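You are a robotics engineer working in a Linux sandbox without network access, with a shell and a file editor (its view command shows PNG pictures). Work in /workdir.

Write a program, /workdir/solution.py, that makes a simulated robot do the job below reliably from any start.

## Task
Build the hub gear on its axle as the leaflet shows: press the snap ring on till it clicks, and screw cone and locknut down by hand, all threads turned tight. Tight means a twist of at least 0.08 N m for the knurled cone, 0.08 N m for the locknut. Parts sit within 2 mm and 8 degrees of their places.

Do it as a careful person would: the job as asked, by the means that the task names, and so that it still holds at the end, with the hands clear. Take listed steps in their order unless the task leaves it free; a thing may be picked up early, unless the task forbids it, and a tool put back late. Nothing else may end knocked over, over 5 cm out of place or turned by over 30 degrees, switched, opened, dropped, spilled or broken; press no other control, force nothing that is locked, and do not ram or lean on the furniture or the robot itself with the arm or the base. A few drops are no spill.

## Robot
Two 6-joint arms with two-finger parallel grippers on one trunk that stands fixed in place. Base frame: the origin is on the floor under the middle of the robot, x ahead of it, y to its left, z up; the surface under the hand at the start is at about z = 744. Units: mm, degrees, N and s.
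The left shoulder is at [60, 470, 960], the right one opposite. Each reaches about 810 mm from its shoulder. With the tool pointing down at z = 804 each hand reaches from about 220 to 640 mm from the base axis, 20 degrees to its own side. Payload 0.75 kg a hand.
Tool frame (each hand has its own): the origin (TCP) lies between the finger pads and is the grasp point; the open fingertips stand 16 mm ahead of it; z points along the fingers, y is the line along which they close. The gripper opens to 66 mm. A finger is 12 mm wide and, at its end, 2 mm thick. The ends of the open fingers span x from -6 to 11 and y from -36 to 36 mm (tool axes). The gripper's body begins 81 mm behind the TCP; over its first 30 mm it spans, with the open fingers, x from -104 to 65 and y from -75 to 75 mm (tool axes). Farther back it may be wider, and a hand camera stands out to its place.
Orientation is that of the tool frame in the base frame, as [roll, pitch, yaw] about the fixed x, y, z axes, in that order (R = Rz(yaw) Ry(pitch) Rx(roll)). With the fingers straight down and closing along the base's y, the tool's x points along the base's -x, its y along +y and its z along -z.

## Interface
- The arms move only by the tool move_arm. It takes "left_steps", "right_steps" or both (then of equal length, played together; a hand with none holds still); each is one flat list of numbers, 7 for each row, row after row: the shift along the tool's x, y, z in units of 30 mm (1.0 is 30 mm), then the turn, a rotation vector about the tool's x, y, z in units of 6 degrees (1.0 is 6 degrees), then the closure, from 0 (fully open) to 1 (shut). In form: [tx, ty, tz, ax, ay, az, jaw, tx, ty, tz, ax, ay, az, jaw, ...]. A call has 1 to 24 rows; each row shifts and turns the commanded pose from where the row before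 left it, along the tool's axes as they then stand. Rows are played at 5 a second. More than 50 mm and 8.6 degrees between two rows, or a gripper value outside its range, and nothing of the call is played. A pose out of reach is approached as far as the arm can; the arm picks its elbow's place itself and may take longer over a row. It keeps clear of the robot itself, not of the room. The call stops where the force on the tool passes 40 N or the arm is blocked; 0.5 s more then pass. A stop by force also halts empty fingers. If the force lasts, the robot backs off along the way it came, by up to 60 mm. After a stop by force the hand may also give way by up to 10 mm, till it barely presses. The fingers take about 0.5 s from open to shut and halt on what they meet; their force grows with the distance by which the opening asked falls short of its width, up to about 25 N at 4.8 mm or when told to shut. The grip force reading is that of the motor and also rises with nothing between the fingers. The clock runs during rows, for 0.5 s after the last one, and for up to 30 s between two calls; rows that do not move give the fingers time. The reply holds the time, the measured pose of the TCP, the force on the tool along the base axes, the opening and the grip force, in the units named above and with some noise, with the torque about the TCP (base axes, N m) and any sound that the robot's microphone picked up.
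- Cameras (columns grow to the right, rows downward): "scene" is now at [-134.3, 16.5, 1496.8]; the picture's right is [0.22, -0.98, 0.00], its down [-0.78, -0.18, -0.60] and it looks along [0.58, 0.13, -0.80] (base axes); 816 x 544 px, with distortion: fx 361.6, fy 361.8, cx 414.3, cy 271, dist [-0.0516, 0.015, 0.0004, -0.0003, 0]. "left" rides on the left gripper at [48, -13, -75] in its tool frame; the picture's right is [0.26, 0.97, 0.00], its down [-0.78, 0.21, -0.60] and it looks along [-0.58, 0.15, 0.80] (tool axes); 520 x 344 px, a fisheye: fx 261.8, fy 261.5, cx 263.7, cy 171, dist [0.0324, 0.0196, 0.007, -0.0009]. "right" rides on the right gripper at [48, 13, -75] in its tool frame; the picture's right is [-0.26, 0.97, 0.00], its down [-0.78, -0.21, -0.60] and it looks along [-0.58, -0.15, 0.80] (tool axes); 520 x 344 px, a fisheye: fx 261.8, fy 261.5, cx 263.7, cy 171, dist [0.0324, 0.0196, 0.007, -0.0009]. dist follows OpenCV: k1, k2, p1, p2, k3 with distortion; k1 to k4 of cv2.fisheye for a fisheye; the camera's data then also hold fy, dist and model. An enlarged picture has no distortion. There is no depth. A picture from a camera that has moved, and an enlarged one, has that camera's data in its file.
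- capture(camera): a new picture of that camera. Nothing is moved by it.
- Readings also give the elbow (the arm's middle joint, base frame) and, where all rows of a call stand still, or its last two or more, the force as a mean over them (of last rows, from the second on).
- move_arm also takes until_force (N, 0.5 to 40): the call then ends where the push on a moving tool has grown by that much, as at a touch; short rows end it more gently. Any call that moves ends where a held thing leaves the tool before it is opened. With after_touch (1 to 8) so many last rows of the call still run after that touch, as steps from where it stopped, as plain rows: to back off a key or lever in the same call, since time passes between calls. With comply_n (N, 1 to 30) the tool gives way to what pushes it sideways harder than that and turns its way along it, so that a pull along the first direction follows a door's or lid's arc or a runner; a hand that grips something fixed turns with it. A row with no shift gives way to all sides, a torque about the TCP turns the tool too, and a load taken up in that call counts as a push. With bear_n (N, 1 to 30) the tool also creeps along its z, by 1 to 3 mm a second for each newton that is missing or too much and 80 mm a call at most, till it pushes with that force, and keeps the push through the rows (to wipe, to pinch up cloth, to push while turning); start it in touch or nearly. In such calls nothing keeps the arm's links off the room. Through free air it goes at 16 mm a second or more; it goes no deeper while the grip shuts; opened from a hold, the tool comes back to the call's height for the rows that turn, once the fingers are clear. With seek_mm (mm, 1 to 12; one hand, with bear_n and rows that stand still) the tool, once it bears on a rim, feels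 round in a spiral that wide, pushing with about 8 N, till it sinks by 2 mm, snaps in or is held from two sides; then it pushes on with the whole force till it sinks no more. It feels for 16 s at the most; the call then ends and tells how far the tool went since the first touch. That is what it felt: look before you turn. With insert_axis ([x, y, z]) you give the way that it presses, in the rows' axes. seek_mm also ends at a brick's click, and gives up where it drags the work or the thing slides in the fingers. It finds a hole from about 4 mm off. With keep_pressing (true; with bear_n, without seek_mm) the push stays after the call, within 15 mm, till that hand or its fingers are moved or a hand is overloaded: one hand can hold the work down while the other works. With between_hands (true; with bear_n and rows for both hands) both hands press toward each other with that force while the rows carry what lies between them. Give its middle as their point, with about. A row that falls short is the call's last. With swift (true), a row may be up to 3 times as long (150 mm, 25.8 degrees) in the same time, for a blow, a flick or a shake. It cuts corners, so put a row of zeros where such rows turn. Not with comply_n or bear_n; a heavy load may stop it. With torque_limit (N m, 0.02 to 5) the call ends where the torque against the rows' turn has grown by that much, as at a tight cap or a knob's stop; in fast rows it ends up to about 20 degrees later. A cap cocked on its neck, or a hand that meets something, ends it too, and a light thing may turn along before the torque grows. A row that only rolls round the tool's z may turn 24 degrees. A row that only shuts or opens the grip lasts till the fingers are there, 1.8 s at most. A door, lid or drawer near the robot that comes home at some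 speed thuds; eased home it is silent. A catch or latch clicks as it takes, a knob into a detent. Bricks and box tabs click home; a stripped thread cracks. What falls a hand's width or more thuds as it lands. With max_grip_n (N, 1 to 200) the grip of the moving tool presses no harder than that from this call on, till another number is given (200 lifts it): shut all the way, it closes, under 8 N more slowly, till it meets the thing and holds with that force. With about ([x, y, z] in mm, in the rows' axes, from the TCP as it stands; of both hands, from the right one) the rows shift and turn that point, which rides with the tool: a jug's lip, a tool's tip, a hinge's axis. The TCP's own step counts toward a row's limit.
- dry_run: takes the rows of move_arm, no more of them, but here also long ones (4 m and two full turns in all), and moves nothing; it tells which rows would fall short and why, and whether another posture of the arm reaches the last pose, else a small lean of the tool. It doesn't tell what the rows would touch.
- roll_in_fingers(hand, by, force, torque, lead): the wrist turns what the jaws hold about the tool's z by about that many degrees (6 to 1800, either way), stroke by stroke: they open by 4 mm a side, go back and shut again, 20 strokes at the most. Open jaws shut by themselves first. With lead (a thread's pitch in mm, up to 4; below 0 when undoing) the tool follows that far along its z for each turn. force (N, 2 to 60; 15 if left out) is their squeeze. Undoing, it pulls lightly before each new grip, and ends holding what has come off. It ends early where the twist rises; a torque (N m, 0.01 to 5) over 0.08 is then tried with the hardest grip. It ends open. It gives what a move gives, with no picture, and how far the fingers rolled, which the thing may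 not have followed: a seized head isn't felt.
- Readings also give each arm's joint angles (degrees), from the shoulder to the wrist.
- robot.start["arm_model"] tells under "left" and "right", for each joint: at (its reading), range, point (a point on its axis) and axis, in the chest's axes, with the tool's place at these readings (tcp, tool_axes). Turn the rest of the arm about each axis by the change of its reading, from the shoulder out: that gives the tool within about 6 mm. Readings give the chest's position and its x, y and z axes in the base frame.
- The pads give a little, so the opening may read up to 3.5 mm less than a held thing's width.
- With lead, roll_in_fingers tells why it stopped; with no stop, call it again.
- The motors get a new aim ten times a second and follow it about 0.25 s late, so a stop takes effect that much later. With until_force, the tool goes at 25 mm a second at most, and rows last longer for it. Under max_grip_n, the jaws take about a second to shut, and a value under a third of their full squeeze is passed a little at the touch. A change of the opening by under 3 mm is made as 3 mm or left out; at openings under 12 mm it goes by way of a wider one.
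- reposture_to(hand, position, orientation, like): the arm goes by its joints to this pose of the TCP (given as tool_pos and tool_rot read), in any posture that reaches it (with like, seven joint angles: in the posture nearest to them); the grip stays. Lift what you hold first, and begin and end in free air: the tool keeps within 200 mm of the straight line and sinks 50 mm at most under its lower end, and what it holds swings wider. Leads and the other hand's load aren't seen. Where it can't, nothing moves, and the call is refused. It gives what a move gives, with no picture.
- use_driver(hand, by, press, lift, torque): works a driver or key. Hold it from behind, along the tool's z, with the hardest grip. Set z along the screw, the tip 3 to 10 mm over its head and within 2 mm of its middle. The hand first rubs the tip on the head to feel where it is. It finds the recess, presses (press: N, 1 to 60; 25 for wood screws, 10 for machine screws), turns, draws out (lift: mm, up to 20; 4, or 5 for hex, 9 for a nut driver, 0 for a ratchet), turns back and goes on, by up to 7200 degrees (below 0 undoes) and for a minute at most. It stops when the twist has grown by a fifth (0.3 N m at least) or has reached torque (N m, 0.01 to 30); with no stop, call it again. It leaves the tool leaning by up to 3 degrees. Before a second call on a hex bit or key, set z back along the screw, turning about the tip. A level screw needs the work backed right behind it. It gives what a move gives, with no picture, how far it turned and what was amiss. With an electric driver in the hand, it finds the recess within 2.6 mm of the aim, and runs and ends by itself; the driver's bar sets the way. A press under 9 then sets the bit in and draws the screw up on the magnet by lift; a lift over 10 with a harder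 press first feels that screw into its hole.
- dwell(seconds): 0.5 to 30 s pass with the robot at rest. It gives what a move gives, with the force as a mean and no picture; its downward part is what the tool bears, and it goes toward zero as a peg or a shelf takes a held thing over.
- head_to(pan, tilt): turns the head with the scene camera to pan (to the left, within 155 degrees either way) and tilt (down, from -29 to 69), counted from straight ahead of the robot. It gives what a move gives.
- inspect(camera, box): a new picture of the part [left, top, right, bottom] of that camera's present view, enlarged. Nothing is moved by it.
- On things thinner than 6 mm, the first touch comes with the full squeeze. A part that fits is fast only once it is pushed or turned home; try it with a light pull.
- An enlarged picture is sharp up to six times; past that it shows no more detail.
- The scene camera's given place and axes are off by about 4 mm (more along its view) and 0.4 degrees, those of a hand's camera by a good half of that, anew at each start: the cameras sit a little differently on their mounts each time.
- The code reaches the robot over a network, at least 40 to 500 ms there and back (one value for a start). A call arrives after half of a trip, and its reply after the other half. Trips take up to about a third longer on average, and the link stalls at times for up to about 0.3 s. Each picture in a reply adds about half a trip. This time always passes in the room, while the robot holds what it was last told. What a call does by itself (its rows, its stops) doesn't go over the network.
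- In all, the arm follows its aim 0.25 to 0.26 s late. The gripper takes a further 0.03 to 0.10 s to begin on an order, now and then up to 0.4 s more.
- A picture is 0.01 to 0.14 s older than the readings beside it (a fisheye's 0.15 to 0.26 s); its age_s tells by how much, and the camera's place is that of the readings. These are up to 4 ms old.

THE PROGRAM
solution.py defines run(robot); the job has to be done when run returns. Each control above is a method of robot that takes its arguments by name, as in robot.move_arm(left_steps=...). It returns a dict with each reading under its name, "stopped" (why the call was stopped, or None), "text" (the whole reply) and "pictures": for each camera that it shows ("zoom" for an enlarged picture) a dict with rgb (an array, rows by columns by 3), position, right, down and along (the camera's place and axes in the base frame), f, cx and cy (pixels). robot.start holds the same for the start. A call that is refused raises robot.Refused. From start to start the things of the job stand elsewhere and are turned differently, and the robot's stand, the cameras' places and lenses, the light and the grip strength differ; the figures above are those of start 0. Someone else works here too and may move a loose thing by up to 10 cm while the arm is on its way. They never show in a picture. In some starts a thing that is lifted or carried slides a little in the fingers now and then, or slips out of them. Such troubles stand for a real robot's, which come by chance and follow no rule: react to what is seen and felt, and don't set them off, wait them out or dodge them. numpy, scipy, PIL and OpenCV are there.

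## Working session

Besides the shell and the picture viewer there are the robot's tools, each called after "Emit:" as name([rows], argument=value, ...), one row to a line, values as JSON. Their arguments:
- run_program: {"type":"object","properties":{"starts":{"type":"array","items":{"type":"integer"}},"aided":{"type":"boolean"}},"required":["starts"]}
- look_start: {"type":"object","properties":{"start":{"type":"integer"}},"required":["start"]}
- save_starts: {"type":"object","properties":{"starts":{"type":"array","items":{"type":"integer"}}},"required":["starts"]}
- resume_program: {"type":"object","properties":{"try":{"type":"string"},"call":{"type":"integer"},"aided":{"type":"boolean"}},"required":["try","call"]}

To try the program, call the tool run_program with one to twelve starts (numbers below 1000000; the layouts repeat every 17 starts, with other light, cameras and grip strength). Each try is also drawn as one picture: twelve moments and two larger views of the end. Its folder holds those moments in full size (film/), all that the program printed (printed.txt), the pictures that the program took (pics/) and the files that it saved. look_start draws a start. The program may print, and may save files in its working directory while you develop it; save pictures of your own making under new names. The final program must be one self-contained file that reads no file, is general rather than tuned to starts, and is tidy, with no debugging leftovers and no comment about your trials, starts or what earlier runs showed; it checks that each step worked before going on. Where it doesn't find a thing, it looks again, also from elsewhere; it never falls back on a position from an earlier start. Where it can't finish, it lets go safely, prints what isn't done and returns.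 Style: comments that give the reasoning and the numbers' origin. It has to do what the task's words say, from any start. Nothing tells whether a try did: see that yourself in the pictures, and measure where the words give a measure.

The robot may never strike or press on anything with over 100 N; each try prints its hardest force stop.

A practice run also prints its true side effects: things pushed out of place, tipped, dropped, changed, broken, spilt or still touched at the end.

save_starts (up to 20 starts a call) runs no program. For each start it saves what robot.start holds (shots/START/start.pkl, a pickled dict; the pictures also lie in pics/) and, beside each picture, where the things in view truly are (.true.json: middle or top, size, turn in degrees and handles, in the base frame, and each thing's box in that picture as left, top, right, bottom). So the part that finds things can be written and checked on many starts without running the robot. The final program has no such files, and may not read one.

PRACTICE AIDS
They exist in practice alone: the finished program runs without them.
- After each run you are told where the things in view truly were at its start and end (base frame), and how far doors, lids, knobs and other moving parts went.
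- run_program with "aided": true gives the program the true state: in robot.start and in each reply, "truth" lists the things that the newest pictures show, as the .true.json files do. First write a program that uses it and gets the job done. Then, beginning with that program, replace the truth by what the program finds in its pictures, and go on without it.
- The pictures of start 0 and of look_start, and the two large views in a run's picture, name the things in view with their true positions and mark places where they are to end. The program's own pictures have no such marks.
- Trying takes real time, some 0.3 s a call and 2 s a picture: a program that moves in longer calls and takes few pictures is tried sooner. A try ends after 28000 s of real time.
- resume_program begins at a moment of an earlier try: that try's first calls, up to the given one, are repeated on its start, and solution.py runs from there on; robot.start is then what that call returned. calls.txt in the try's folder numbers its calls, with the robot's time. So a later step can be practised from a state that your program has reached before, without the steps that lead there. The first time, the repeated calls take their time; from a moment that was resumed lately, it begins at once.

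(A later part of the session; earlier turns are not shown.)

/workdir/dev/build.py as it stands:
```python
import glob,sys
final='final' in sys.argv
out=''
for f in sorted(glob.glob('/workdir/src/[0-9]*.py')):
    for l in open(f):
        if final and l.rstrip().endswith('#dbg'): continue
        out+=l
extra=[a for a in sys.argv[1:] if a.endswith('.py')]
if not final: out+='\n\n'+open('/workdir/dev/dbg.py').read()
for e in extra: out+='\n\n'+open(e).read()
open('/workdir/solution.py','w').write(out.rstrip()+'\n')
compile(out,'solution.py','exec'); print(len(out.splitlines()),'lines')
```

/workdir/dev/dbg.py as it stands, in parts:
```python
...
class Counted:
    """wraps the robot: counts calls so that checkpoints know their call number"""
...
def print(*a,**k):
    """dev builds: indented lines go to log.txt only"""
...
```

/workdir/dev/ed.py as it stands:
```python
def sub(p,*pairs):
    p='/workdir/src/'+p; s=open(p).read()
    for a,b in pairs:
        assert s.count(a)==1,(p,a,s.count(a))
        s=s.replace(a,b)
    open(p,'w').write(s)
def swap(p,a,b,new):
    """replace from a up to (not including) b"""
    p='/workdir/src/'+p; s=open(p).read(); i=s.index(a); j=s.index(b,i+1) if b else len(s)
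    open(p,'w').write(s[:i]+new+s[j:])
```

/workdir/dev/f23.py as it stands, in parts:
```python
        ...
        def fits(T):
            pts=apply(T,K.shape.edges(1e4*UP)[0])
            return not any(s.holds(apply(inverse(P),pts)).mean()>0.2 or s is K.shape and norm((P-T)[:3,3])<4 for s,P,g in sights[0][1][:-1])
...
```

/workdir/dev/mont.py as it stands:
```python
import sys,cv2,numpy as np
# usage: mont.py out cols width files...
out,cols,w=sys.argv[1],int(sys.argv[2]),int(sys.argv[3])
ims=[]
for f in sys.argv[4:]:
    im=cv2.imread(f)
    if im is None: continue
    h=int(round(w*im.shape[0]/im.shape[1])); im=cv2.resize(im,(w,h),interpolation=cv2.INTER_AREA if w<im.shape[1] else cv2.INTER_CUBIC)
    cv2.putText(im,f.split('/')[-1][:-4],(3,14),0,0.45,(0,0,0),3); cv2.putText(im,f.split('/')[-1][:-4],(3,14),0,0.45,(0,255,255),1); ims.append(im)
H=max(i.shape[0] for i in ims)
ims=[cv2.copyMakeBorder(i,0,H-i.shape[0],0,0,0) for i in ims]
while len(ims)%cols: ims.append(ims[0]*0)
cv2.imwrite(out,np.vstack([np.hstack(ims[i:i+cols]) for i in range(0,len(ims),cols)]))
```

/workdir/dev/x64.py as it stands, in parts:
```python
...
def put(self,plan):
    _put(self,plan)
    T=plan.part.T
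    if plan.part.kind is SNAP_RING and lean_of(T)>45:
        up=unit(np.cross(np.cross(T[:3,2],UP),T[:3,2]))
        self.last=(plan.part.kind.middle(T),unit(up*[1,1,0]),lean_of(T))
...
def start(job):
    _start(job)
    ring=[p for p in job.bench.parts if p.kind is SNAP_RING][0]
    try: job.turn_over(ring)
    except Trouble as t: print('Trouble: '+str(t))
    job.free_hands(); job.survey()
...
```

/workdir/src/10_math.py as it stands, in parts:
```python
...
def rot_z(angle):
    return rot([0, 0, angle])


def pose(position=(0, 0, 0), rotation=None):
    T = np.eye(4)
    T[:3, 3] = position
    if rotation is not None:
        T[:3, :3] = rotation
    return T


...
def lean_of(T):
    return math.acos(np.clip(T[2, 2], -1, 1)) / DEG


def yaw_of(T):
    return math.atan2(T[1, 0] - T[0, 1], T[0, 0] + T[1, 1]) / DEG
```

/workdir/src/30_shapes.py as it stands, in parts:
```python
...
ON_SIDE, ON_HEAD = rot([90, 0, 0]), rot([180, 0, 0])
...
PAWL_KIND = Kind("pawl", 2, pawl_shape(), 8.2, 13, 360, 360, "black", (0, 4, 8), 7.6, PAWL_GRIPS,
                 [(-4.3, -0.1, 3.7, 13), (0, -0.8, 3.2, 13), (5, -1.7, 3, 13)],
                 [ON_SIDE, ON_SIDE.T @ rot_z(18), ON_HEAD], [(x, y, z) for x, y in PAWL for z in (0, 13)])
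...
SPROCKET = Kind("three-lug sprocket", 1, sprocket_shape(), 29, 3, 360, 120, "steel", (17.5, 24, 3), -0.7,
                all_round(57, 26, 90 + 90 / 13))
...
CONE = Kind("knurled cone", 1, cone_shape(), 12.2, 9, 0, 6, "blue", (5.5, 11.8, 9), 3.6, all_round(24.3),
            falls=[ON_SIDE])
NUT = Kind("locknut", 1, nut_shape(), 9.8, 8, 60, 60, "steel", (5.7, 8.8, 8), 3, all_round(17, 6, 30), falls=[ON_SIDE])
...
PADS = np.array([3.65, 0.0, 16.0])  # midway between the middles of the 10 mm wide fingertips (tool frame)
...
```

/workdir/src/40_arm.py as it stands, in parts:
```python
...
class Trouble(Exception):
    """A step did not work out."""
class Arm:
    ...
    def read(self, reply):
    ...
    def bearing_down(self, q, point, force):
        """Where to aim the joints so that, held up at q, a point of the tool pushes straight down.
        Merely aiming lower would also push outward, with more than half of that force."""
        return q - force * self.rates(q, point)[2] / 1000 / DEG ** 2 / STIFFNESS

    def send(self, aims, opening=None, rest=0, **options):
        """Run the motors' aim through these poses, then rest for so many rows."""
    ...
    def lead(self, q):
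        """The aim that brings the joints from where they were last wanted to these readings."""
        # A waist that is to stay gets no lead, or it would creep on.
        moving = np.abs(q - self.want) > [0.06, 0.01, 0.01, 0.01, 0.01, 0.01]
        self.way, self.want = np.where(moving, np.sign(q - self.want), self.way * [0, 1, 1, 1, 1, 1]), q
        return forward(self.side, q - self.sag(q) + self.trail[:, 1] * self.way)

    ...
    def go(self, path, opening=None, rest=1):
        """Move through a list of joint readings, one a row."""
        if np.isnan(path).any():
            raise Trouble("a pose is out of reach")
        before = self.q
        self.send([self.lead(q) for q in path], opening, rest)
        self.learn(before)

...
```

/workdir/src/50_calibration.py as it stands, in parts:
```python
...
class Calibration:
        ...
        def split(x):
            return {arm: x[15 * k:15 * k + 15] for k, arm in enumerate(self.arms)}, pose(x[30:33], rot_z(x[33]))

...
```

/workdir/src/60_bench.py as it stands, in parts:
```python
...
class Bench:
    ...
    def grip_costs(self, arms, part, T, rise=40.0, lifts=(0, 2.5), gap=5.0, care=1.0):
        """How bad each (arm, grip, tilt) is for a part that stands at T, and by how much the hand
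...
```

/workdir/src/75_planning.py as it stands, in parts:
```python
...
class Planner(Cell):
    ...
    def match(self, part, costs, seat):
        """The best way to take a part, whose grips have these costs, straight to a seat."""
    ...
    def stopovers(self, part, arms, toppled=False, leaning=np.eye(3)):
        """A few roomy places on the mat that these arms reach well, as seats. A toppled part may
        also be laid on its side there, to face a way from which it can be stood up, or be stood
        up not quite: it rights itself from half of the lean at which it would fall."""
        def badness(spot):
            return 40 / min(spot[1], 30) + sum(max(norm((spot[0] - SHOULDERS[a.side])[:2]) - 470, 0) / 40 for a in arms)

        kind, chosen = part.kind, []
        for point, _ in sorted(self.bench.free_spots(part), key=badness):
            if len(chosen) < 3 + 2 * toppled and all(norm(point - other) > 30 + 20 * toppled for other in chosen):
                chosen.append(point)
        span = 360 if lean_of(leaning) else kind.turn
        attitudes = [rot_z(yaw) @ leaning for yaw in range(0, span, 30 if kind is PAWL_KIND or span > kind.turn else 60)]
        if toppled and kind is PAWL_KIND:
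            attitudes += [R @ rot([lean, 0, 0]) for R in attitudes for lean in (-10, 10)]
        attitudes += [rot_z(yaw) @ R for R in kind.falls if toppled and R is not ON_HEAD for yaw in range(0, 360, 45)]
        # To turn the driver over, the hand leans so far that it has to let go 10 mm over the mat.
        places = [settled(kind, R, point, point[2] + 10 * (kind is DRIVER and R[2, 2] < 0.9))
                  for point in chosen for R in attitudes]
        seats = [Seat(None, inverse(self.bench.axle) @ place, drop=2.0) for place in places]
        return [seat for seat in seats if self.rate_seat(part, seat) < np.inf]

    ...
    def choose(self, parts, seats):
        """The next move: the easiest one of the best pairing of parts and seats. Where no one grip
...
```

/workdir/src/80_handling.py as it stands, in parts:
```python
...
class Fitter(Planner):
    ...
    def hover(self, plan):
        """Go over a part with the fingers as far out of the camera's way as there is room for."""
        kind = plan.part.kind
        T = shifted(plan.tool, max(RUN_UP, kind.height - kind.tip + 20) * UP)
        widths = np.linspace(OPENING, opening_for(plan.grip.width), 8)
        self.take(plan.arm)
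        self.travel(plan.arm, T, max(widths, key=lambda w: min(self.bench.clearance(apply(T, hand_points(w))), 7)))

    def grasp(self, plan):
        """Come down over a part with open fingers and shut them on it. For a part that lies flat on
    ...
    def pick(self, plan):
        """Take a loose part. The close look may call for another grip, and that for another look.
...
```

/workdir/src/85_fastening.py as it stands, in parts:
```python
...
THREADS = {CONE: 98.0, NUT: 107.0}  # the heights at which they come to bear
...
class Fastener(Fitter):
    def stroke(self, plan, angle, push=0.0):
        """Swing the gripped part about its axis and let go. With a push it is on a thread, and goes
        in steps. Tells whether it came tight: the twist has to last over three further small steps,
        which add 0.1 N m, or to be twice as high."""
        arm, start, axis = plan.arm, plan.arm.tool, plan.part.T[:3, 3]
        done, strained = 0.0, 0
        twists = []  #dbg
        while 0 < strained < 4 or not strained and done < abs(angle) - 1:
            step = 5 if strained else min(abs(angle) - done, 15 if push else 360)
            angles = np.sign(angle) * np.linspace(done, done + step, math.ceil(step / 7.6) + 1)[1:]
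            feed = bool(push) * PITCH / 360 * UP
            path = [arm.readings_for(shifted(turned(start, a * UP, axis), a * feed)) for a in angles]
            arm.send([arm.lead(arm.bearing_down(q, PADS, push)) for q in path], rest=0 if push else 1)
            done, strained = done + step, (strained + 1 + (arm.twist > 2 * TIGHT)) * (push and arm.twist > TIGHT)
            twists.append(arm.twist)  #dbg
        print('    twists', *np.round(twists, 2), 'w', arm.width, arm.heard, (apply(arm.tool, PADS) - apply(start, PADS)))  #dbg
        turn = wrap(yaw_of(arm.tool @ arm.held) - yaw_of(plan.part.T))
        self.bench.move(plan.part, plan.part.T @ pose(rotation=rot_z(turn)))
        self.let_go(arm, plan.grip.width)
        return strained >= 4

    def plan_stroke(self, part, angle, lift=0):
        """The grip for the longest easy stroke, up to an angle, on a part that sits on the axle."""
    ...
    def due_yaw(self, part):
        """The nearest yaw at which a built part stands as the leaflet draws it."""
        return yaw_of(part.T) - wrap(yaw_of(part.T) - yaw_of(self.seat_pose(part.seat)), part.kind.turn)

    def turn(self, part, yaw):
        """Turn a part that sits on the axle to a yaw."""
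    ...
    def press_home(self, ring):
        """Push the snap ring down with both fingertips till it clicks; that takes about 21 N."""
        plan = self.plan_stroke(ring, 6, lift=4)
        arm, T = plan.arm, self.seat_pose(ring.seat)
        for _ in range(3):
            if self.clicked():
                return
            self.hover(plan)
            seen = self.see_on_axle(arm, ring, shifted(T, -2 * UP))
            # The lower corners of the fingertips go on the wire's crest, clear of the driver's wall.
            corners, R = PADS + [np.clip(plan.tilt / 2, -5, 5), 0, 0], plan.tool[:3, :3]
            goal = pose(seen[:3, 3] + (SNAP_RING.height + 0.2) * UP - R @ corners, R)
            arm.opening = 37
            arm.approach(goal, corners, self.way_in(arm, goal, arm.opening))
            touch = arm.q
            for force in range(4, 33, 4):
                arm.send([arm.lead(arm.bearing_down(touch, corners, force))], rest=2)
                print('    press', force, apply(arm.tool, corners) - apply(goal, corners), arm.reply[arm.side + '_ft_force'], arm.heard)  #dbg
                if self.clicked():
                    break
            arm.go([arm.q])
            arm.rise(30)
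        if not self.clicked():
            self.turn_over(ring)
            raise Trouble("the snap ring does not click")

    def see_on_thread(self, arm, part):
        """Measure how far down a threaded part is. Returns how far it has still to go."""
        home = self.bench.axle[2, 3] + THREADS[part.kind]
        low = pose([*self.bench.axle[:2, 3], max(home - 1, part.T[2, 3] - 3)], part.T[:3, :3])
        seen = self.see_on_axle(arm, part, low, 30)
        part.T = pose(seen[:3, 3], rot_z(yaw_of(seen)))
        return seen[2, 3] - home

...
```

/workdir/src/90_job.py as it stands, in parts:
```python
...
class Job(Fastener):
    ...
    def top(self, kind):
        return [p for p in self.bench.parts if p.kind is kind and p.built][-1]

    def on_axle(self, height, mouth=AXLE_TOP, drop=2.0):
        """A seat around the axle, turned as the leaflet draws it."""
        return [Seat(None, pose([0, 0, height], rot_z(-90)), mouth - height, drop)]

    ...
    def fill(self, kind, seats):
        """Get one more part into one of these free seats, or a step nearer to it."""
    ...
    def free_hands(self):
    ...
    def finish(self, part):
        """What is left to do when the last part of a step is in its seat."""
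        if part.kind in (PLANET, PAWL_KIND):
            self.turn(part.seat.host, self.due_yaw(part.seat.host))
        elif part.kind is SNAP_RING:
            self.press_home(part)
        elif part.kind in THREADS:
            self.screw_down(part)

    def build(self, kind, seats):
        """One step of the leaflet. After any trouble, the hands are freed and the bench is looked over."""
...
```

```bash
cd /workdir; python3 - <<'E'
exec(open('/workdir/dev/ed.py').read())
sub('40_arm.py',
('''        """The aim that brings the joints from where they were last wanted to these readings."""
''','''        """The aim that brings the joints from where they were last wanted to these readings."""
        if np.isnan(q).any():
            raise Trouble("a pose is out of reach")
'''))
sub('85_fastening.py',
('''            arm.send([arm.lead(arm.bearing_down(q, PADS, push)) for q in path], rest=0 if push else 1)
''','''            if np.isnan(path).any():
                break
            arm.send([arm.lead(arm.bearing_down(q, PADS, push)) for q in path], rest=0 if push else 1)
'''),
('''        """Push the snap ring down with both fingertips till it clicks; that takes about 21 N."""
''','''        """Push the snap ring down with both fingertips till it clicks; that takes about 21 N. It looks
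        the same from both sides but catches only one way up, so one that stays silent is turned over."""
'''))
sub('75_planning.py',
('''        up not quite: it rights itself from half of the lean at which it would fall."""
''','''        up not quite: it rights itself from half of the lean at which it would fall. With `leaning`,
        the part is set down in that attitude instead of upright."""
'''),
('''        attitudes = [rot_z(yaw) @ leaning for yaw in range(0, span, 30 if kind is PAWL_KIND or span > kind.turn else 60)]
''','''        step = 30 if kind is PAWL_KIND or span > kind.turn else 60
        attitudes = [rot_z(yaw) @ leaning for yaw in range(0, span, step)]
'''))
sub('90_job.py',
('''            self.press_home(part)
''','''            self.press_home(part)
            # The hub turns as a whole, and may have been turned a little by all that was pressed on it.
            driver, sprocket = part.seat.host, self.top(SPROCKET)
            self.turn(sprocket, yaw_of(sprocket.T) + self.due_yaw(driver) - yaw_of(driver.T))
'''))
E
cat > dev/x65.py <<'E'
_see_loose=Fitter.see_loose
def see_loose(self,arm,part):
    z=part.T[:3,2].copy()
    _see_loose(self,arm,part)
    if part.kind in (CONE,NUT) and part.T[:3,2]@z<0:
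        print('   reflipped'); part.T=part.T@pose([0,0,part.kind.height],ON_HEAD)
Fitter.see_loose=see_loose
def run(robot):
    robot=Counted(robot); job=Job(robot)
    job.start()
    s=int(os.getcwd().split('start')[-1])
    kind=(CONE,NUT)[s%2]
    part=[p for p in job.bench.parts if p.kind is kind][0]
    try:
        for _ in range(4):
            costs=job.bench.grip_costs(job.arms,part,part.T)[0]
            edges=job.stopovers(part,[job.arms[costs.min((1,2)).argmin()]],leaning=ON_SIDE)
            edge=min(edges,key=lambda seat:(job.match(part,costs,seat).cost,seat.costs.min()))
            plan=job.pick(job.choose([part],[edge]))
            if plan is not None:
                job.put(plan)
                if plan.seat is edge: break
        print('RESULT on side, lean %.0f'%lean_of(part.T))
        job.see_loose(plan.arm,part)
        part.T=part.T@pose([0,0,kind.height],ON_HEAD)
        seats=job.on_axle(104) if kind is CONE else job.on_axle(113,drop=0)
        for _ in range(8):
            if part.built: break
            job.fill(kind,seats)
        hs=[]
        for _ in range(4):
            plan=job.plan_stroke(part,-300); job.hover(plan)
            hs.append(round(job.see_on_thread(plan.arm,part)+THREADS[kind],1))
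            job.grasp(plan); t=job.stroke(plan,plan.turn,push=2.0); hs.append(f'({plan.turn:.0f}{"T" if t else ""})')
        hs.append(round(job.see_on_thread(plan.arm,part)+THREADS[kind],1))
        print('RESULT',kind.name,*hs)
    except Trouble as t: print('Trouble: '+str(t))
    job.free_hands()
E
python3 dev/build.py dev/x65.py
```

```text
2662 lines
```

Emit:
run_program(starts=[0,1,4,5])

```text
start 0: the program ran to its end; ended at 225 s after 128 calls; force stops 0; side effects: none; picture: runs/065_start0/film.png
truly, at the start (base frame, mm): ball cage middle [253.0, 239.0, 747.0], turned -91.0 degrees; ball cage middle [238.0, 179.0, 747.0], turned -112.0 degrees; planet carrier middle [360.0, 188.0, 753.0], turned -90.0 degrees; planet pin middle [277.0, -48.0, 754.0], turned -105.0 degrees; planet gear middle [222.0, 102.0, 753.0], turned -90.0 degrees; planet pin middle [360.0, -78.0, 754.0], turned -37.0 degrees; planet gear middle [238.0, 68.0, 749.0], turned -84.0 degrees; planet pin middle [361.0, 133.0, 754.0], turned 157.0 degrees; planet gear middle [236.0, -52.0, 749.0], turned -104.0 degrees; gear ring middle [452.0, 230.0, 755.0], turned -98.0 degrees; pawl middle [327.0, 36.0, 750.0], turned 143.0 degrees; pawl middle [331.0, -78.0, 750.0], turned -73.0 degrees; bronze clutch middle [286.0, 95.0, 752.0], turned -105.0 degrees; ball ring middle [477.0, 79.0, 753.0], turned -89.0 degrees; sprocket driver middle [369.0, -22.0, 755.0], turned -86.0 degrees; dust ring middle [442.0, -95.0, 753.0], turned -90.0 degrees
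truly, at the end (base frame, mm): ball cage middle [253.0, 239.0, 747.0], turned -91.0 degrees; ball cage middle [238.0, 179.0, 747.0], turned -112.0 degrees; planet carrier middle [360.0, 188.0, 753.0], turned -90.0 degrees; planet pin middle [277.0, -48.0, 754.0], turned -105.0 degrees; planet gear middle [222.0, 102.0, 753.0], turned -90.0 degrees; planet pin middle [360.0, -78.0, 754.0], turned -37.0 degrees; planet gear middle [238.0, 68.0, 749.0], turned -84.0 degrees; planet pin middle [361.0, 133.0, 754.0], turned 157.0 degrees; planet gear middle [236.0, -52.0, 749.0], turned -104.0 degrees; gear ring middle [452.0, 230.0, 755.0], turned -98.0 degrees; pawl middle [327.0, 36.0, 750.0], turned 143.0 degrees; pawl middle [331.0, -78.0, 750.0], turned -73.0 degrees; bronze clutch middle [286.0, 95.0, 752.0], turned -105.0 degrees; ball ring middle [477.0, 79.0, 753.0], turned -89.0 degrees; sprocket driver middle [369.0, -22.0, 755.0], turned -86.0 degrees; dust ring middle [442.0, -95.0, 753.0], turned -90.0 degrees
RESULT on side, lean 90
T: the knurled cone is not where it was

start 1: the program ran to its end; ended at 291 s after 158 calls; force stops 0; side effects: none; picture: runs/065_start1/film.png
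truly, at the start (base frame, mm): ball cage middle [335.0, 138.0, 753.0], turned -87.0 degrees; ball cage middle [335.0, 75.0, 753.0], turned -90.0 degrees; planet carrier middle [410.0, 88.0, 753.0], turned -90.0 degrees; planet gear middle [304.0, 32.0, 749.0], turned -57.0 degrees; planet pin middle [309.0, -132.0, 754.0], turned -1.0 degrees; planet gear middle [322.0, -64.0, 749.0], turned -83.0 degrees; planet pin middle [359.0, -75.0, 754.0], turned 149.0 degrees; planet gear middle [286.0, -57.0, 749.0], turned -100.0 degrees; gear ring middle [533.0, 96.0, 755.0], turned -89.0 degrees; pawl middle [286.0, -166.0, 750.0], turned -98.0 degrees; pawl middle [430.0, -207.0, 750.0], turned -100.0 degrees; bronze clutch middle [374.0, 15.0, 750.0], turned -105.0 degrees; ball ring middle [526.0, 16.0, 753.0], turned 100.0 degrees; sprocket driver middle [426.0, -158.0, 755.0], turned -89.0 degrees; dust ring middle [492.0, -195.0, 753.0], turned -90.0 degrees; three-lug sprocket middle [538.0, -100.0, 755.0], turned -90.0 degrees
truly, at the end (base frame, mm): ball cage middle [335.0, 138.0, 753.0], turned -87.0 degrees; ball cage middle [335.0, 75.0, 753.0], turned -90.0 degrees; planet carrier middle [410.0, 88.0, 753.0], turned -90.0 degrees; planet pin middle [479.0, 157.0, 754.0], turned 43.0 degrees; planet gear middle [304.0, 32.0, 749.0], turned -57.0 degrees; planet pin middle [309.0, -132.0, 754.0], turned -1.0 degrees; planet gear middle [322.0, -64.0, 749.0], turned -83.0 degrees; planet pin middle [359.0, -75.0, 754.0], turned 149.0 degrees; planet gear middle [286.0, -57.0, 749.0], turned -100.0 degrees; gear ring middle [533.0, 96.0, 755.0], turned -89.0 degrees; pawl middle [286.0, -166.0, 750.0], turned -98.0 degrees; pawl middle [430.0, -207.0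, 750.0], turned -100.0 degrees; bronze clutch middle [374.0, 15.0, 750.0], turned -105.0 degrees; ball ring middle [526.0, 16.0, 753.0], turned 100.0 degrees; sprocket driver middle [426.0, -158.0, 755.0], turned -89.0 degrees; dust ring middle [492.0, -195.0, 753.0], turned -90.0 degrees
RESULT on side, lean 90
T: no hand can take the locknut to its place

start 4: the program ran to its end; ended at 383 s after 203 calls; force stops 0; side effects: none; picture: runs/065_start4/film.png
truly, at the start (base frame, mm): ball cage middle [285.0, 138.0, 753.0], turned -90.0 degrees; ball cage middle [285.0, 75.0, 753.0], turned -90.0 degrees; planet carrier middle [360.0, 88.0, 753.0], turned -90.0 degrees; planet pin middle [274.0, -106.0, 754.0], turned -51.0 degrees; planet gear middle [235.0, 68.0, 749.0], turned -74.0 degrees; planet gear middle [233.0, 24.0, 749.0], turned -72.0 degrees; planet gear middle [242.0, -82.0, 749.0], turned -93.0 degrees; gear ring middle [448.0, 133.0, 755.0], turned -90.0 degrees; pawl middle [206.0, -183.0, 750.0], turned 19.0 degrees; pawl middle [350.0, -168.0, 750.0], turned 55.0 degrees; bronze clutch middle [325.0, 30.0, 750.0], turned -76.0 degrees; ball ring middle [451.0, -10.0, 753.0], turned -103.0 degrees; sprocket driver middle [402.0, -124.0, 755.0], turned -73.0 degrees; dust ring middle [442.0, -195.0, 753.0], turned -90.0 degrees; three-lug sprocket middle [488.0, -100.0, 755.0], turned -90.0 degrees; snap ring middle [285.0, -190.0, 755.0], turned -90.0 degrees
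truly, at the end (base frame, mm): ball cage middle [285.0, 138.0, 753.0], turned -90.0 degrees; ball cage middle [285.0, 75.0, 753.0], turned -90.0 degrees; planet carrier middle [360.0, 88.0, 753.0], turned -90.0 degrees; planet pin middle [274.0, -106.0, 754.0], turned -51.0 degrees; planet gear middle [235.0, 68.0, 749.0], turned -74.0 degrees; planet pin middle [500.0, 117.0, 754.0], turned 113.0 degrees; planet gear middle [233.0, 24.0, 749.0], turned -72.0 degrees; planet pin middle [508.0, 25.0, 754.0], turned 148.0 degrees; planet gear middle [242.0, -82.0, 749.0], turned -93.0 degrees; gear ring middle [448.0, 133.0, 755.0], turned -90.0 degrees; pawl middle [206.0, -183.0, 750.0], turned 19.0 degrees; pawl middle [350.0, -168.0, 750.0], turned 55.0 degrees; bronze clutch middle [325.0, 30.0, 750.0], turned -76.0 degrees; ball ring middle [451.0, -10.0, 753.0], turned -103.0 degrees; sprocket driver middle [402.0, -124.0, 755.0], turned -73.0 degrees; dust ring middle [442.0, -195.0, 753.0], turned -90.0 degrees
RESULT on side, lean 90
T: the knurled cone is not seen in its place

start 5: the program ran to its end; ended at 242 s after 128 calls; force stops 0; side effects: none; picture: runs/065_start5/film.png
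truly, at the start (base frame, mm): ball cage middle [385.0, 88.0, 753.0], turned -90.0 degrees; ball cage middle [341.0, 28.0, 747.0], turned -87.0 degrees; planet carrier middle [460.0, 37.0, 753.0], turned -96.0 degrees; planet gear middle [323.0, -36.0, 751.0], turned -94.0 degrees; planet pin middle [424.0, -147.0, 754.0], turned -28.0 degrees; planet gear middle [345.0, -183.0, 749.0], turned -96.0 degrees; planet gear middle [322.0, -148.0, 753.0], turned -90.0 degrees; gear ring middle [541.0, 84.0, 755.0], turned -99.0 degrees; pawl middle [477.0, -233.0, 750.0], turned 79.0 degrees; pawl middle [536.0, -148.0, 750.0], turned -147.0 degrees; bronze clutch middle [377.0, -20.0, 752.0], turned -86.0 degrees; ball ring middle [587.0, -9.0, 753.0], turned 23.0 degrees; sprocket driver middle [477.0, -159.0, 755.0], turned -102.0 degrees; dust ring middle [542.0, -245.0, 753.0], turned -90.0 degrees; three-lug sprocket middle [588.0, -150.0, 755.0], turned -90.0 degrees; snap ring middle [385.0, -240.0, 755.0], turned -90.0 degrees
truly, at the end (base frame, mm): ball cage middle [385.0, 88.0, 753.0], turned -90.0 degrees; ball cage middle [341.0, 28.0, 747.0], turned -87.0 degrees; planet carrier middle [460.0, 37.0, 753.0], turned -96.0 degrees; planet pin middle [624.0, 67.0, 754.0], turned -34.0 degrees; planet gear middle [323.0, -36.0, 751.0], turned -94.0 degrees; planet pin middle [424.0, -147.0, 754.0], turned -28.0 degrees; planet gear middle [345.0, -183.0, 749.0], turned -96.0 degrees; planet pin middle [450.0, 90.0, 754.0], turned -145.0 degrees; planet gear middle [322.0, -148.0, 753.0], turned -90.0 degrees; gear ring middle [541.0, 84.0, 755.0], turned -99.0 degrees; pawl middle [477.0, -233.0, 750.0], turned 79.0 degrees; pawl middle [536.0, -148.0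, 750.0], turned -147.0 degrees; bronze clutch middle [377.0, -20.0, 752.0], turned -86.0 degrees; ball ring middle [587.0, -9.0, 753.0], turned 23.0 degrees; sprocket driver middle [477.0, -159.0, 755.0], turned -102.0 degrees; dust ring middle [542.0, -245.0, 753.0], turned -90.0 degrees
RESULT on side, lean 90
T: no hand can take the locknut to its place
```

```bash
cd /workdir; for s in 0 1 4 5; do echo == $s; grep -v "approach\|found\|sink\|shut" runs/065_start$s/log.txt | tail -22 | cut -c1-170; ls runs/065_start$s/dbg | tail -8 | tr '\n' ' '; done
```

```text
== 0
left [ 0.25 -0.48  0.17 -0.81 -0.71 -2.56  0.23  0.06 -0.03 -0.01  1.01 -1.31 -0.11 -0.04 -0.1 ] [384.26  70.11 745.67] 2.2955501154292506
right [-0.02  0.11 -0.05 -0.63  0.54  0.43  0.03 -0.07 -0.16 -2.4  -0.96  3.22 -0.12  0.06  0.13] [382.75  68.81 746.09] 2.281772952911979
   lost ['ball cage', 'ball cage', 'planet carrier', 'planet pin', 'planet pin', 'planet pin', 'planet gear', 'planet gear', 'planet gear', 'gear ring', 'pawl', 'pawl', '
   missing []
  choose knurled cone direct 5.8 pick 0.9 seat 0.8 lean 10
    loose knurled cone score 0.72 lean 11 [ 0.78  1.08 -1.36] [288.89  29.69 746.98]
  pick knurled cone left cost 6.0 b 276 tilt 56 turn 354 lift 0.0 slope 0
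    held knurled cone score 0.59 w 22.6 [-0.23 -0.23 -0.31 -1.02 -0.03 -2.8 ]
    held knurled cone score 0.56 w 22.6 [-0.08  0.04  0.16 -0.04  0.04  0.06]
    attempt 0: above -1.1 lift 0.0 mouth 0
RESULT on side, lean 90
    loose knurled cone score 0.37 lean 90 [-1.97  0.68 -0.33] [381.84 244.12 757.94]
Trouble: the knurled cone is not where it was
023_stand.jpg 024_stand.jpg 025_stand.jpg 026_stand.jpg 027_far-knurled-cone.jpg 028_held-knurled-cone.jpg 029_held-knurled-cone.jpg 030_far-knurled-cone.jpg == 1
left [-0.93 -0.09  0.1   3.71 -1.2   3.42  0.1   0.14 -0.06  1.03 -2.41 -2.89 -0.15  0.19  0.18] [437.04 -25.79 745.38] 1.4607343397292425
right [ 0.23 -0.01 -0.23 -1.26  1.36 -0.23 -0.1   0.18 -0.03 -0.15 -0.79  2.18  0.14  0.11 -0.03] [429.27 -31.77 745.25] 2.181394190746829
   lost ['ball cage', 'ball cage', 'planet carrier', 'planet pin', 'planet pin', 'planet pin', 'planet gear', 'planet gear', 'planet gear', 'gear ring', 'pawl', 'pawl', '
   missing []
  choose locknut direct inf pick 2.1 seat 0.7 lean 15
    loose locknut score 0.81 lean 16 [ 1.05 -1.46 -0.74] [ 335.58 -104.32  746.75]
  pick locknut right cost 3.7 b 30 tilt 8 turn 120 lift 0.0 slope 0
    held locknut score 0.77 w 15.9 [ 0.06  0.47  0.51 -1.79  0.16  0.67]
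    held locknut score 0.78 w 15.9 [ 0.05  0.03 -0.   -0.13 -0.07 -0.61]
    attempt 0: above -0.4 lift 0.0 mouth 0
  choose locknut direct 7.2 pick 1.1 seat 0.8 lean 0
    loose locknut score 0.74 lean 1 [ 0.06  0.07 -0.59] [ 385.44 -205.39  744.67]
    loose locknut score 0.86 lean 0 [0.18 0.17 0.17] [ 385.63 -205.22  744.84]
    loose locknut score 0.78 lean 0 [-0.14 -0.18  0.11] [ 385.48 -205.4   744.95]
  pick locknut right cost 7.3 b 150 tilt -40 turn 300 lift 0.0 slope 0
    held locknut score 0.82 w 15.9 [ 0.42  0.35  0.35 -0.2   0.07  0.1 ]
    held locknut score 0.75 w 15.9 [-0.03 -0.01 -0.08  0.13 -0.32 -0.04]
    attempt 0: above -1.2 lift 0.0 mouth 0
RESULT on side, lean 90
    loose locknut score 0.80 lean 90 [-0.18 -5.62 -2.36] [ 254.38 -216.83  752.7 ]
  choose locknut direct inf pick inf seat 1.9 lean 90
Trouble: no hand can take the locknut to its place
028_held-locknut.jpg 029_held-locknut.jpg 030_far-locknut.jpg 031_far-locknut.jpg 032_far-locknut.jpg 033_held-locknut.jpg 034_held-locknut.jpg 035_far-locknut.jpg == 4
    held knurled cone score 0.60 w 22.8 [-0.01 -0.01  0.03  0.02  0.04 -0.02]
    attempt 0: above -1.3 lift 0.0 mouth 0
RESULT on side, lean 90
    loose knurled cone score 0.58 lean 90 [ 0.3  -0.02 -1.  ] [ 379.47 -210.34  757.45]
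  choose knurled cone direct 9.2 pick 0.9 seat 1.1 lean 90
    loose knurled cone score 0.53 lean 90 [-0.51 -0.22 -0.85] [ 371.18 -206.02  756.61]
  pick knurled cone right cost 1.6 b 150 tilt -88 turn 300 lift 0.0 slope 0
    held knurled cone score 0.45 w 22.9 [-0.23 -0.27  0.52  0.    0.7   0.11]
    held knurled cone score 0.45 w 22.9 [-0.01 -0.02  0.13  0.    0.13  0.02]
    attempt 0: above -1.9 lift 0.0 mouth 0
  choose knurled cone direct 5.9 pick 0.8 seat 1.1 lean 90
    loose knurled cone score 0.72 lean 90 [-0.19 -1.9  -0.55] [336.19 -98.13 757.91]
  pick knurled cone right cost 5.9 b 150 tilt -46 turn 126 lift 0.0 slope 0
    held knurled cone score 0.59 w 22.6 [ 0.1   0.17  0.09 -1.61 -0.39 -1.68]
    held knurled cone score 0.68 w 22.6 [-0.19 -0.18  0.49  0.84 -0.58  0.89]
    stand 0.86 n 246 [-0.07 -0.45  0.99 -0.04  0.18  0.13]
    attempt 0: above -2.7 lift 0.0 mouth 12
    held knurled cone score 0.75 w 22.6 [ 0.02  0.02 -0.14  0.19 -0.65  0.21]
    check knurled cone score 0.12 [-1.56 -0.82 -5.21  1.45 -1.39  0.02]
    check knurled cone score 0.08 [-1.35 -0.6   3.75  0.13 -1.09  0.  ]
NOT SEATED knurled cone
Trouble: the knurled cone is not seen in its place
036_held-knurled-cone.jpg 037_far-knurled-cone.jpg 038_held-knurled-cone.jpg 039_held-knurled-cone.jpg 040_stand.jpg 041_held-knurled-cone.jpg 042_check-knurled-cone.jpg 043_check-knurled-cone.jpg == 5
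left [-0.01 -0.24  0.08  0.08  0.17 -0.15 -0.03  0.53 -0.21  0.98 -1.69  0.31 -0.21  0.19  0.17] [478.98 -80.08 745.08] 1.465315011475866
right [ 1.98  0.17 -0.51 -3.27 -2.22 -1.5  -0.09  0.16 -0.17  0.99 -1.62 -1.48 -0.02 -0.11 -0.16] [485.41 -74.88 746.04] 1.7388503629610104
   lost ['ball cage', 'ball cage', 'planet carrier', 'planet pin', 'planet pin', 'planet pin', 'planet gear', 'planet gear', 'planet gear', 'gear ring', 'pawl', 'pawl', '
   missing []
  choose locknut direct 6.9 pick 1.1 seat 0.7 lean 0
    loose locknut score 0.78 lean 2 [ 1.53 -1.64 -1.06] [ 375.71 -141.53  744.96]
  pick locknut right cost 7.4 b 150 tilt -40 turn 300 lift 0.0 slope 0
    held locknut score 0.86 w 16.0 [-0.15  0.11 -0.71  1.34 -2.    0.25]
    held locknut score 0.67 w 16.0 [ 0.03  0.   -0.01 -0.42 -0.17  0.48]
    attempt 0: above -0.6 lift 0.0 mouth 0
RESULT on side, lean 90
    loose locknut score 0.81 lean 90 [ 1.34  2.76 -2.03] [ 451.21 -256.24  753.81]
  choose locknut direct inf pick inf seat 2.0 lean 90
Trouble: no hand can take the locknut to its place
023_stand.jpg 024_stand.jpg 025_stand.jpg 026_stand.jpg 027_far-locknut.jpg 028_held-locknut.jpg 029_held-locknut.jpg 030_far-locknut.jpg 
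```

```bash
cd /workdir; python3 dev/mont.py m0.jpg 4 380 runs/065_start4/dbg/03[7-9]* runs/065_start4/dbg/04[0-3]* runs/065_start0/dbg/030* runs/065_start1/dbg/035* runs/065_start5/dbg/030* runs/065_start4/dbg/027* runs/065_start4/dbg/028*
```

```text
(no output)
```

View /workdir/m0.jpg

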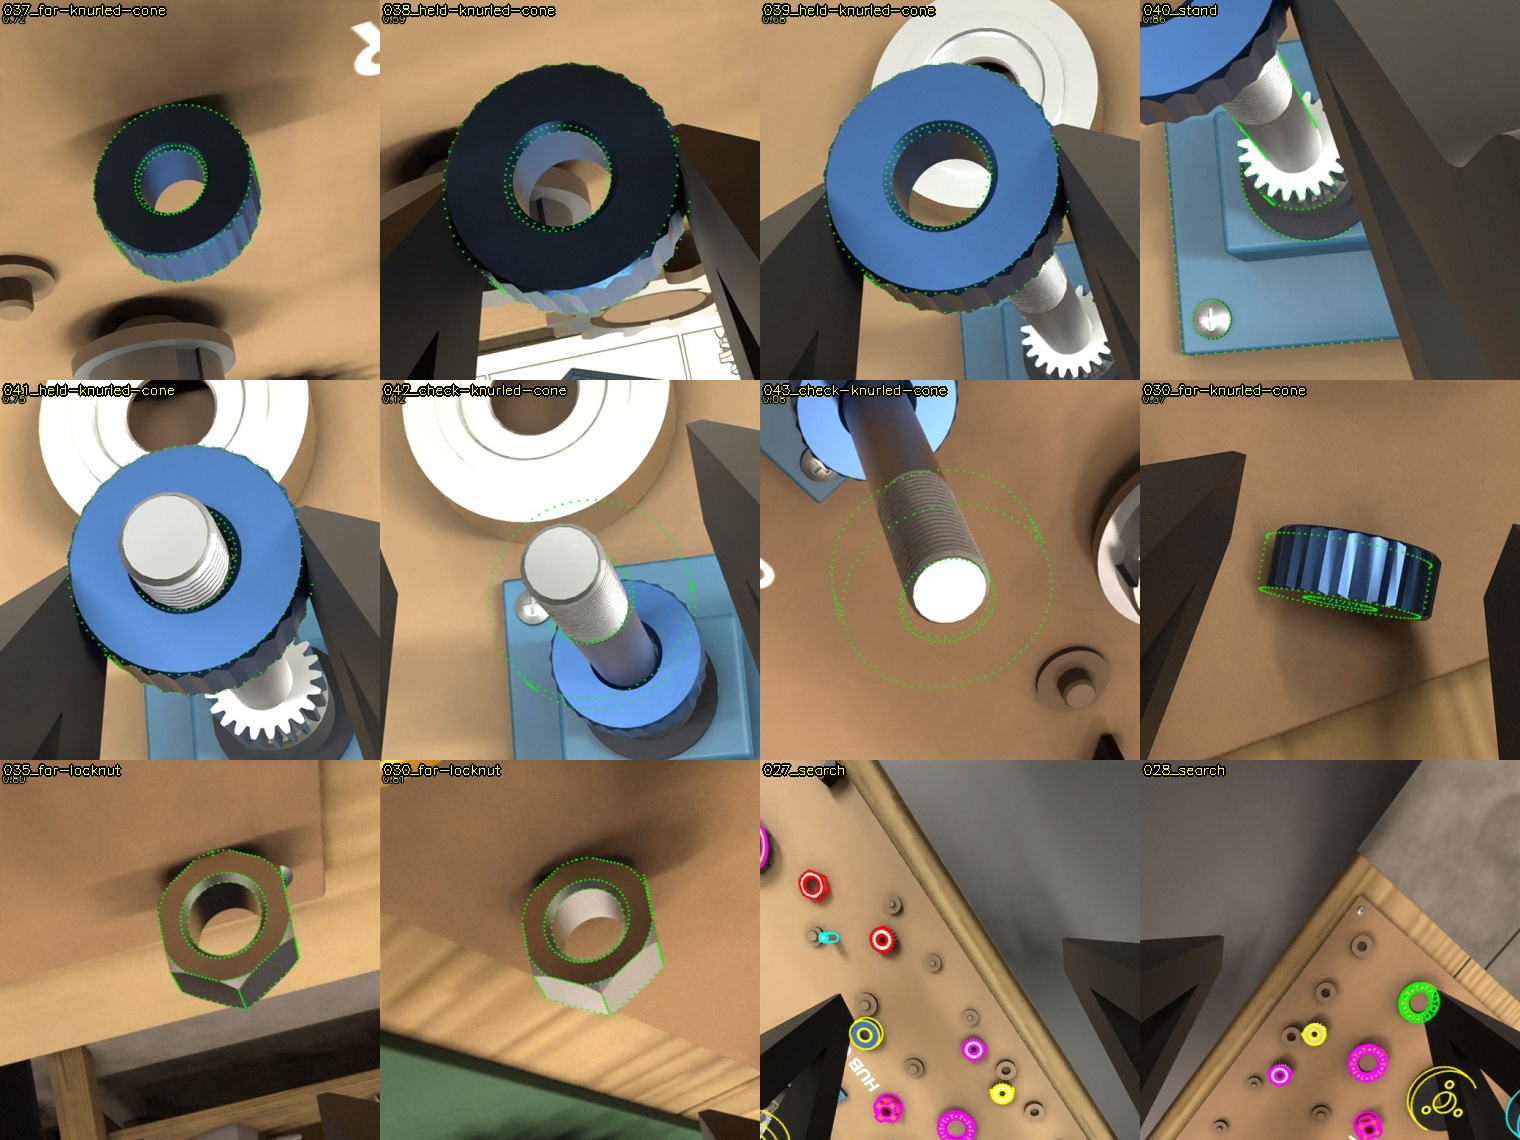

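```bash
cd /workdir; cat > /tmp/v.py <<'E'
import pickle,cv2,numpy as np,sys
def load(p):
    out=[]
    with open(p,'rb') as f:
        while True:
            try: out.append(pickle.load(f))
            except EOFError: return out
ims=[]
for s,idx in ((0,(0,1,3)),(4,None),(1,(1,4)),(5,(0,))):
    L=load(f'/workdir/runs/065_start{s}/fits.pkl')
    print(s,[(i,d['tag']) for i,d in enumerate(L)])
    for i in idx or (0,1,3,4,5,7,8,9,10):
        im=cv2.imdecode(L[i]['png'],1)[:,:,::-1]; im=cv2.resize(im,(380,380*im.shape[0]//im.shape[1]))
        im=cv2.copyMakeBorder(im[:380],0,max(0,380-im.shape[0]),0,0,0); cv2.putText(im,f'{s}:{i} {L[i]["tag"]}',(4,16),0,0.5,(0,255,255),1); ims.append(im)
while len(ims)%4: ims.append(ims[0]*0)
cv2.imwrite('/workdir/m0.jpg',np.vstack([np.hstack(ims[i:i+4]) for i in range(0,len(ims),4)]))
E
python3 /tmp/v.py; grep -l "slipped\|dropped\|left the" runs/0[56]*/log.txt | wc -l; ls -d runs/05[5-9]* runs/06[02]* | wc -l; grep -h "^Trouble" runs/05[0-9]*/log.txt runs/06[024]*/log.txt | sed 's/; the comm.*//' | cut -c1-110 | sort | uniq -c | sort -rn | head -40
```

```text
0 [(0, 'loose'), (1, 'held'), (2, 'held'), (3, 'loose')]
4 [(0, 'loose'), (1, 'held'), (2, 'held'), (3, 'loose'), (4, 'loose'), (5, 'held'), (6, 'held'), (7, 'loose'), (8, 'held'), (9, 'held'), (10, 'held'), (11, 'check'), (12, 'check')]
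1 [(0, 'loose'), (1, 'held'), (2, 'held'), (3, 'loose'), (4, 'loose'), (5, 'loose'), (6, 'held'), (7, 'held'), (8, 'loose')]
5 [(0, 'loose'), (1, 'held'), (2, 'held'), (3, 'loose')]
38
68
    109 Trouble: no hand can take the planet pin to its place.
     58 Trouble: dropped.
     31 Trouble: the sprocket driver is not where it was.
     30 Trouble: the planet pin is not where it was.
     26 Trouble: no planet pin is to be seen.
     20 Trouble: the snap ring does not click.
     19 Trouble: the locknut is not seen on the thread.
     19 Trouble: the fingers did not get hold of the sprocket driver.
     19 Trouble: no hand can take the pawl to its place.
     18 Trouble: no gear ring is to be seen.
     15 Trouble: no sprocket driver is to be seen.
     14 Trouble: the right arm was stopped: stopped in row 1 (right hand): the force on the tool passed its limit at 4
     10 Trouble: the fingers did not get hold of the pawl.
      8 Trouble: the pawl is not where it was.
      8 Trouble: no pawl is to be seen.
      6 Trouble: the right arm was stopped: stopped in row 6 (right hand): the held thing left the tool
      4 Trouble: the right arm was stopped: stopped in row 4 (right hand): the held thing left the tool
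      3 Trouble: the planet pin is not seen in its place.
      3 Trouble: the gear ring is not where it was.
      2 Trouble: the right arm was stopped: stopped in row 4 (right hand): the force on the tool passed its limit at 4
      2 Trouble: the right arm was stopped: stopped in row 15 (right hand): the held thing left the tool
      2 Trouble: the left arm was stopped: stopped in row 6 (left hand): the held thing left the tool
      2 Trouble: the fingers did not get hold of the planet pin.
      2 Trouble: the ball ring is not where it was.
      2 Trouble: the ball cage is not where it was.
      1 Trouble: the snap ring has tipped in the fingers.
      1 Trouble: the right arm was stopped: stopped in row 9 (right hand): the held thing left the tool
      1 Trouble: the right arm was stopped: stopped in row 8 (right hand): the held thing left the tool
      1 Trouble: the right arm was stopped: stopped in row 7 (right hand): the force on the tool passed its limit at 4
      1 Trouble: the right arm was stopped: stopped in row 5 (right hand): the held thing left the tool
      1 Trouble: the right arm was stopped: stopped in row 5 (right hand): the force on the tool passed its limit at 6
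      1 Trouble: the right arm was stopped: stopped in row 4 (right hand): the force on the tool passed its limit at 6
      1 Trouble: the right arm was stopped: stopped in row 3 (right hand): the force on the tool passed its limit at 4
      1 Trouble: the right arm was stopped: stopped in row 20 (right hand): the force on the tool passed its limit at 
      1 Trouble: the right arm was stopped: stopped in row 19 (right hand): the force on the tool passed its limit at 
      1 Trouble: the right arm was stopped: stopped in row 13 (right hand): the held thing left the tool
      1 Trouble: the right arm was stopped: stopped in row 12 (right hand): the held thing left the tool
      1 Trouble: the right arm was stopped: stopped in row 1 (right hand): the held thing left the tool
      1 Trouble: the planet pin does not go into its place.
      1 Trouble: the planet gear is not where it was.
```

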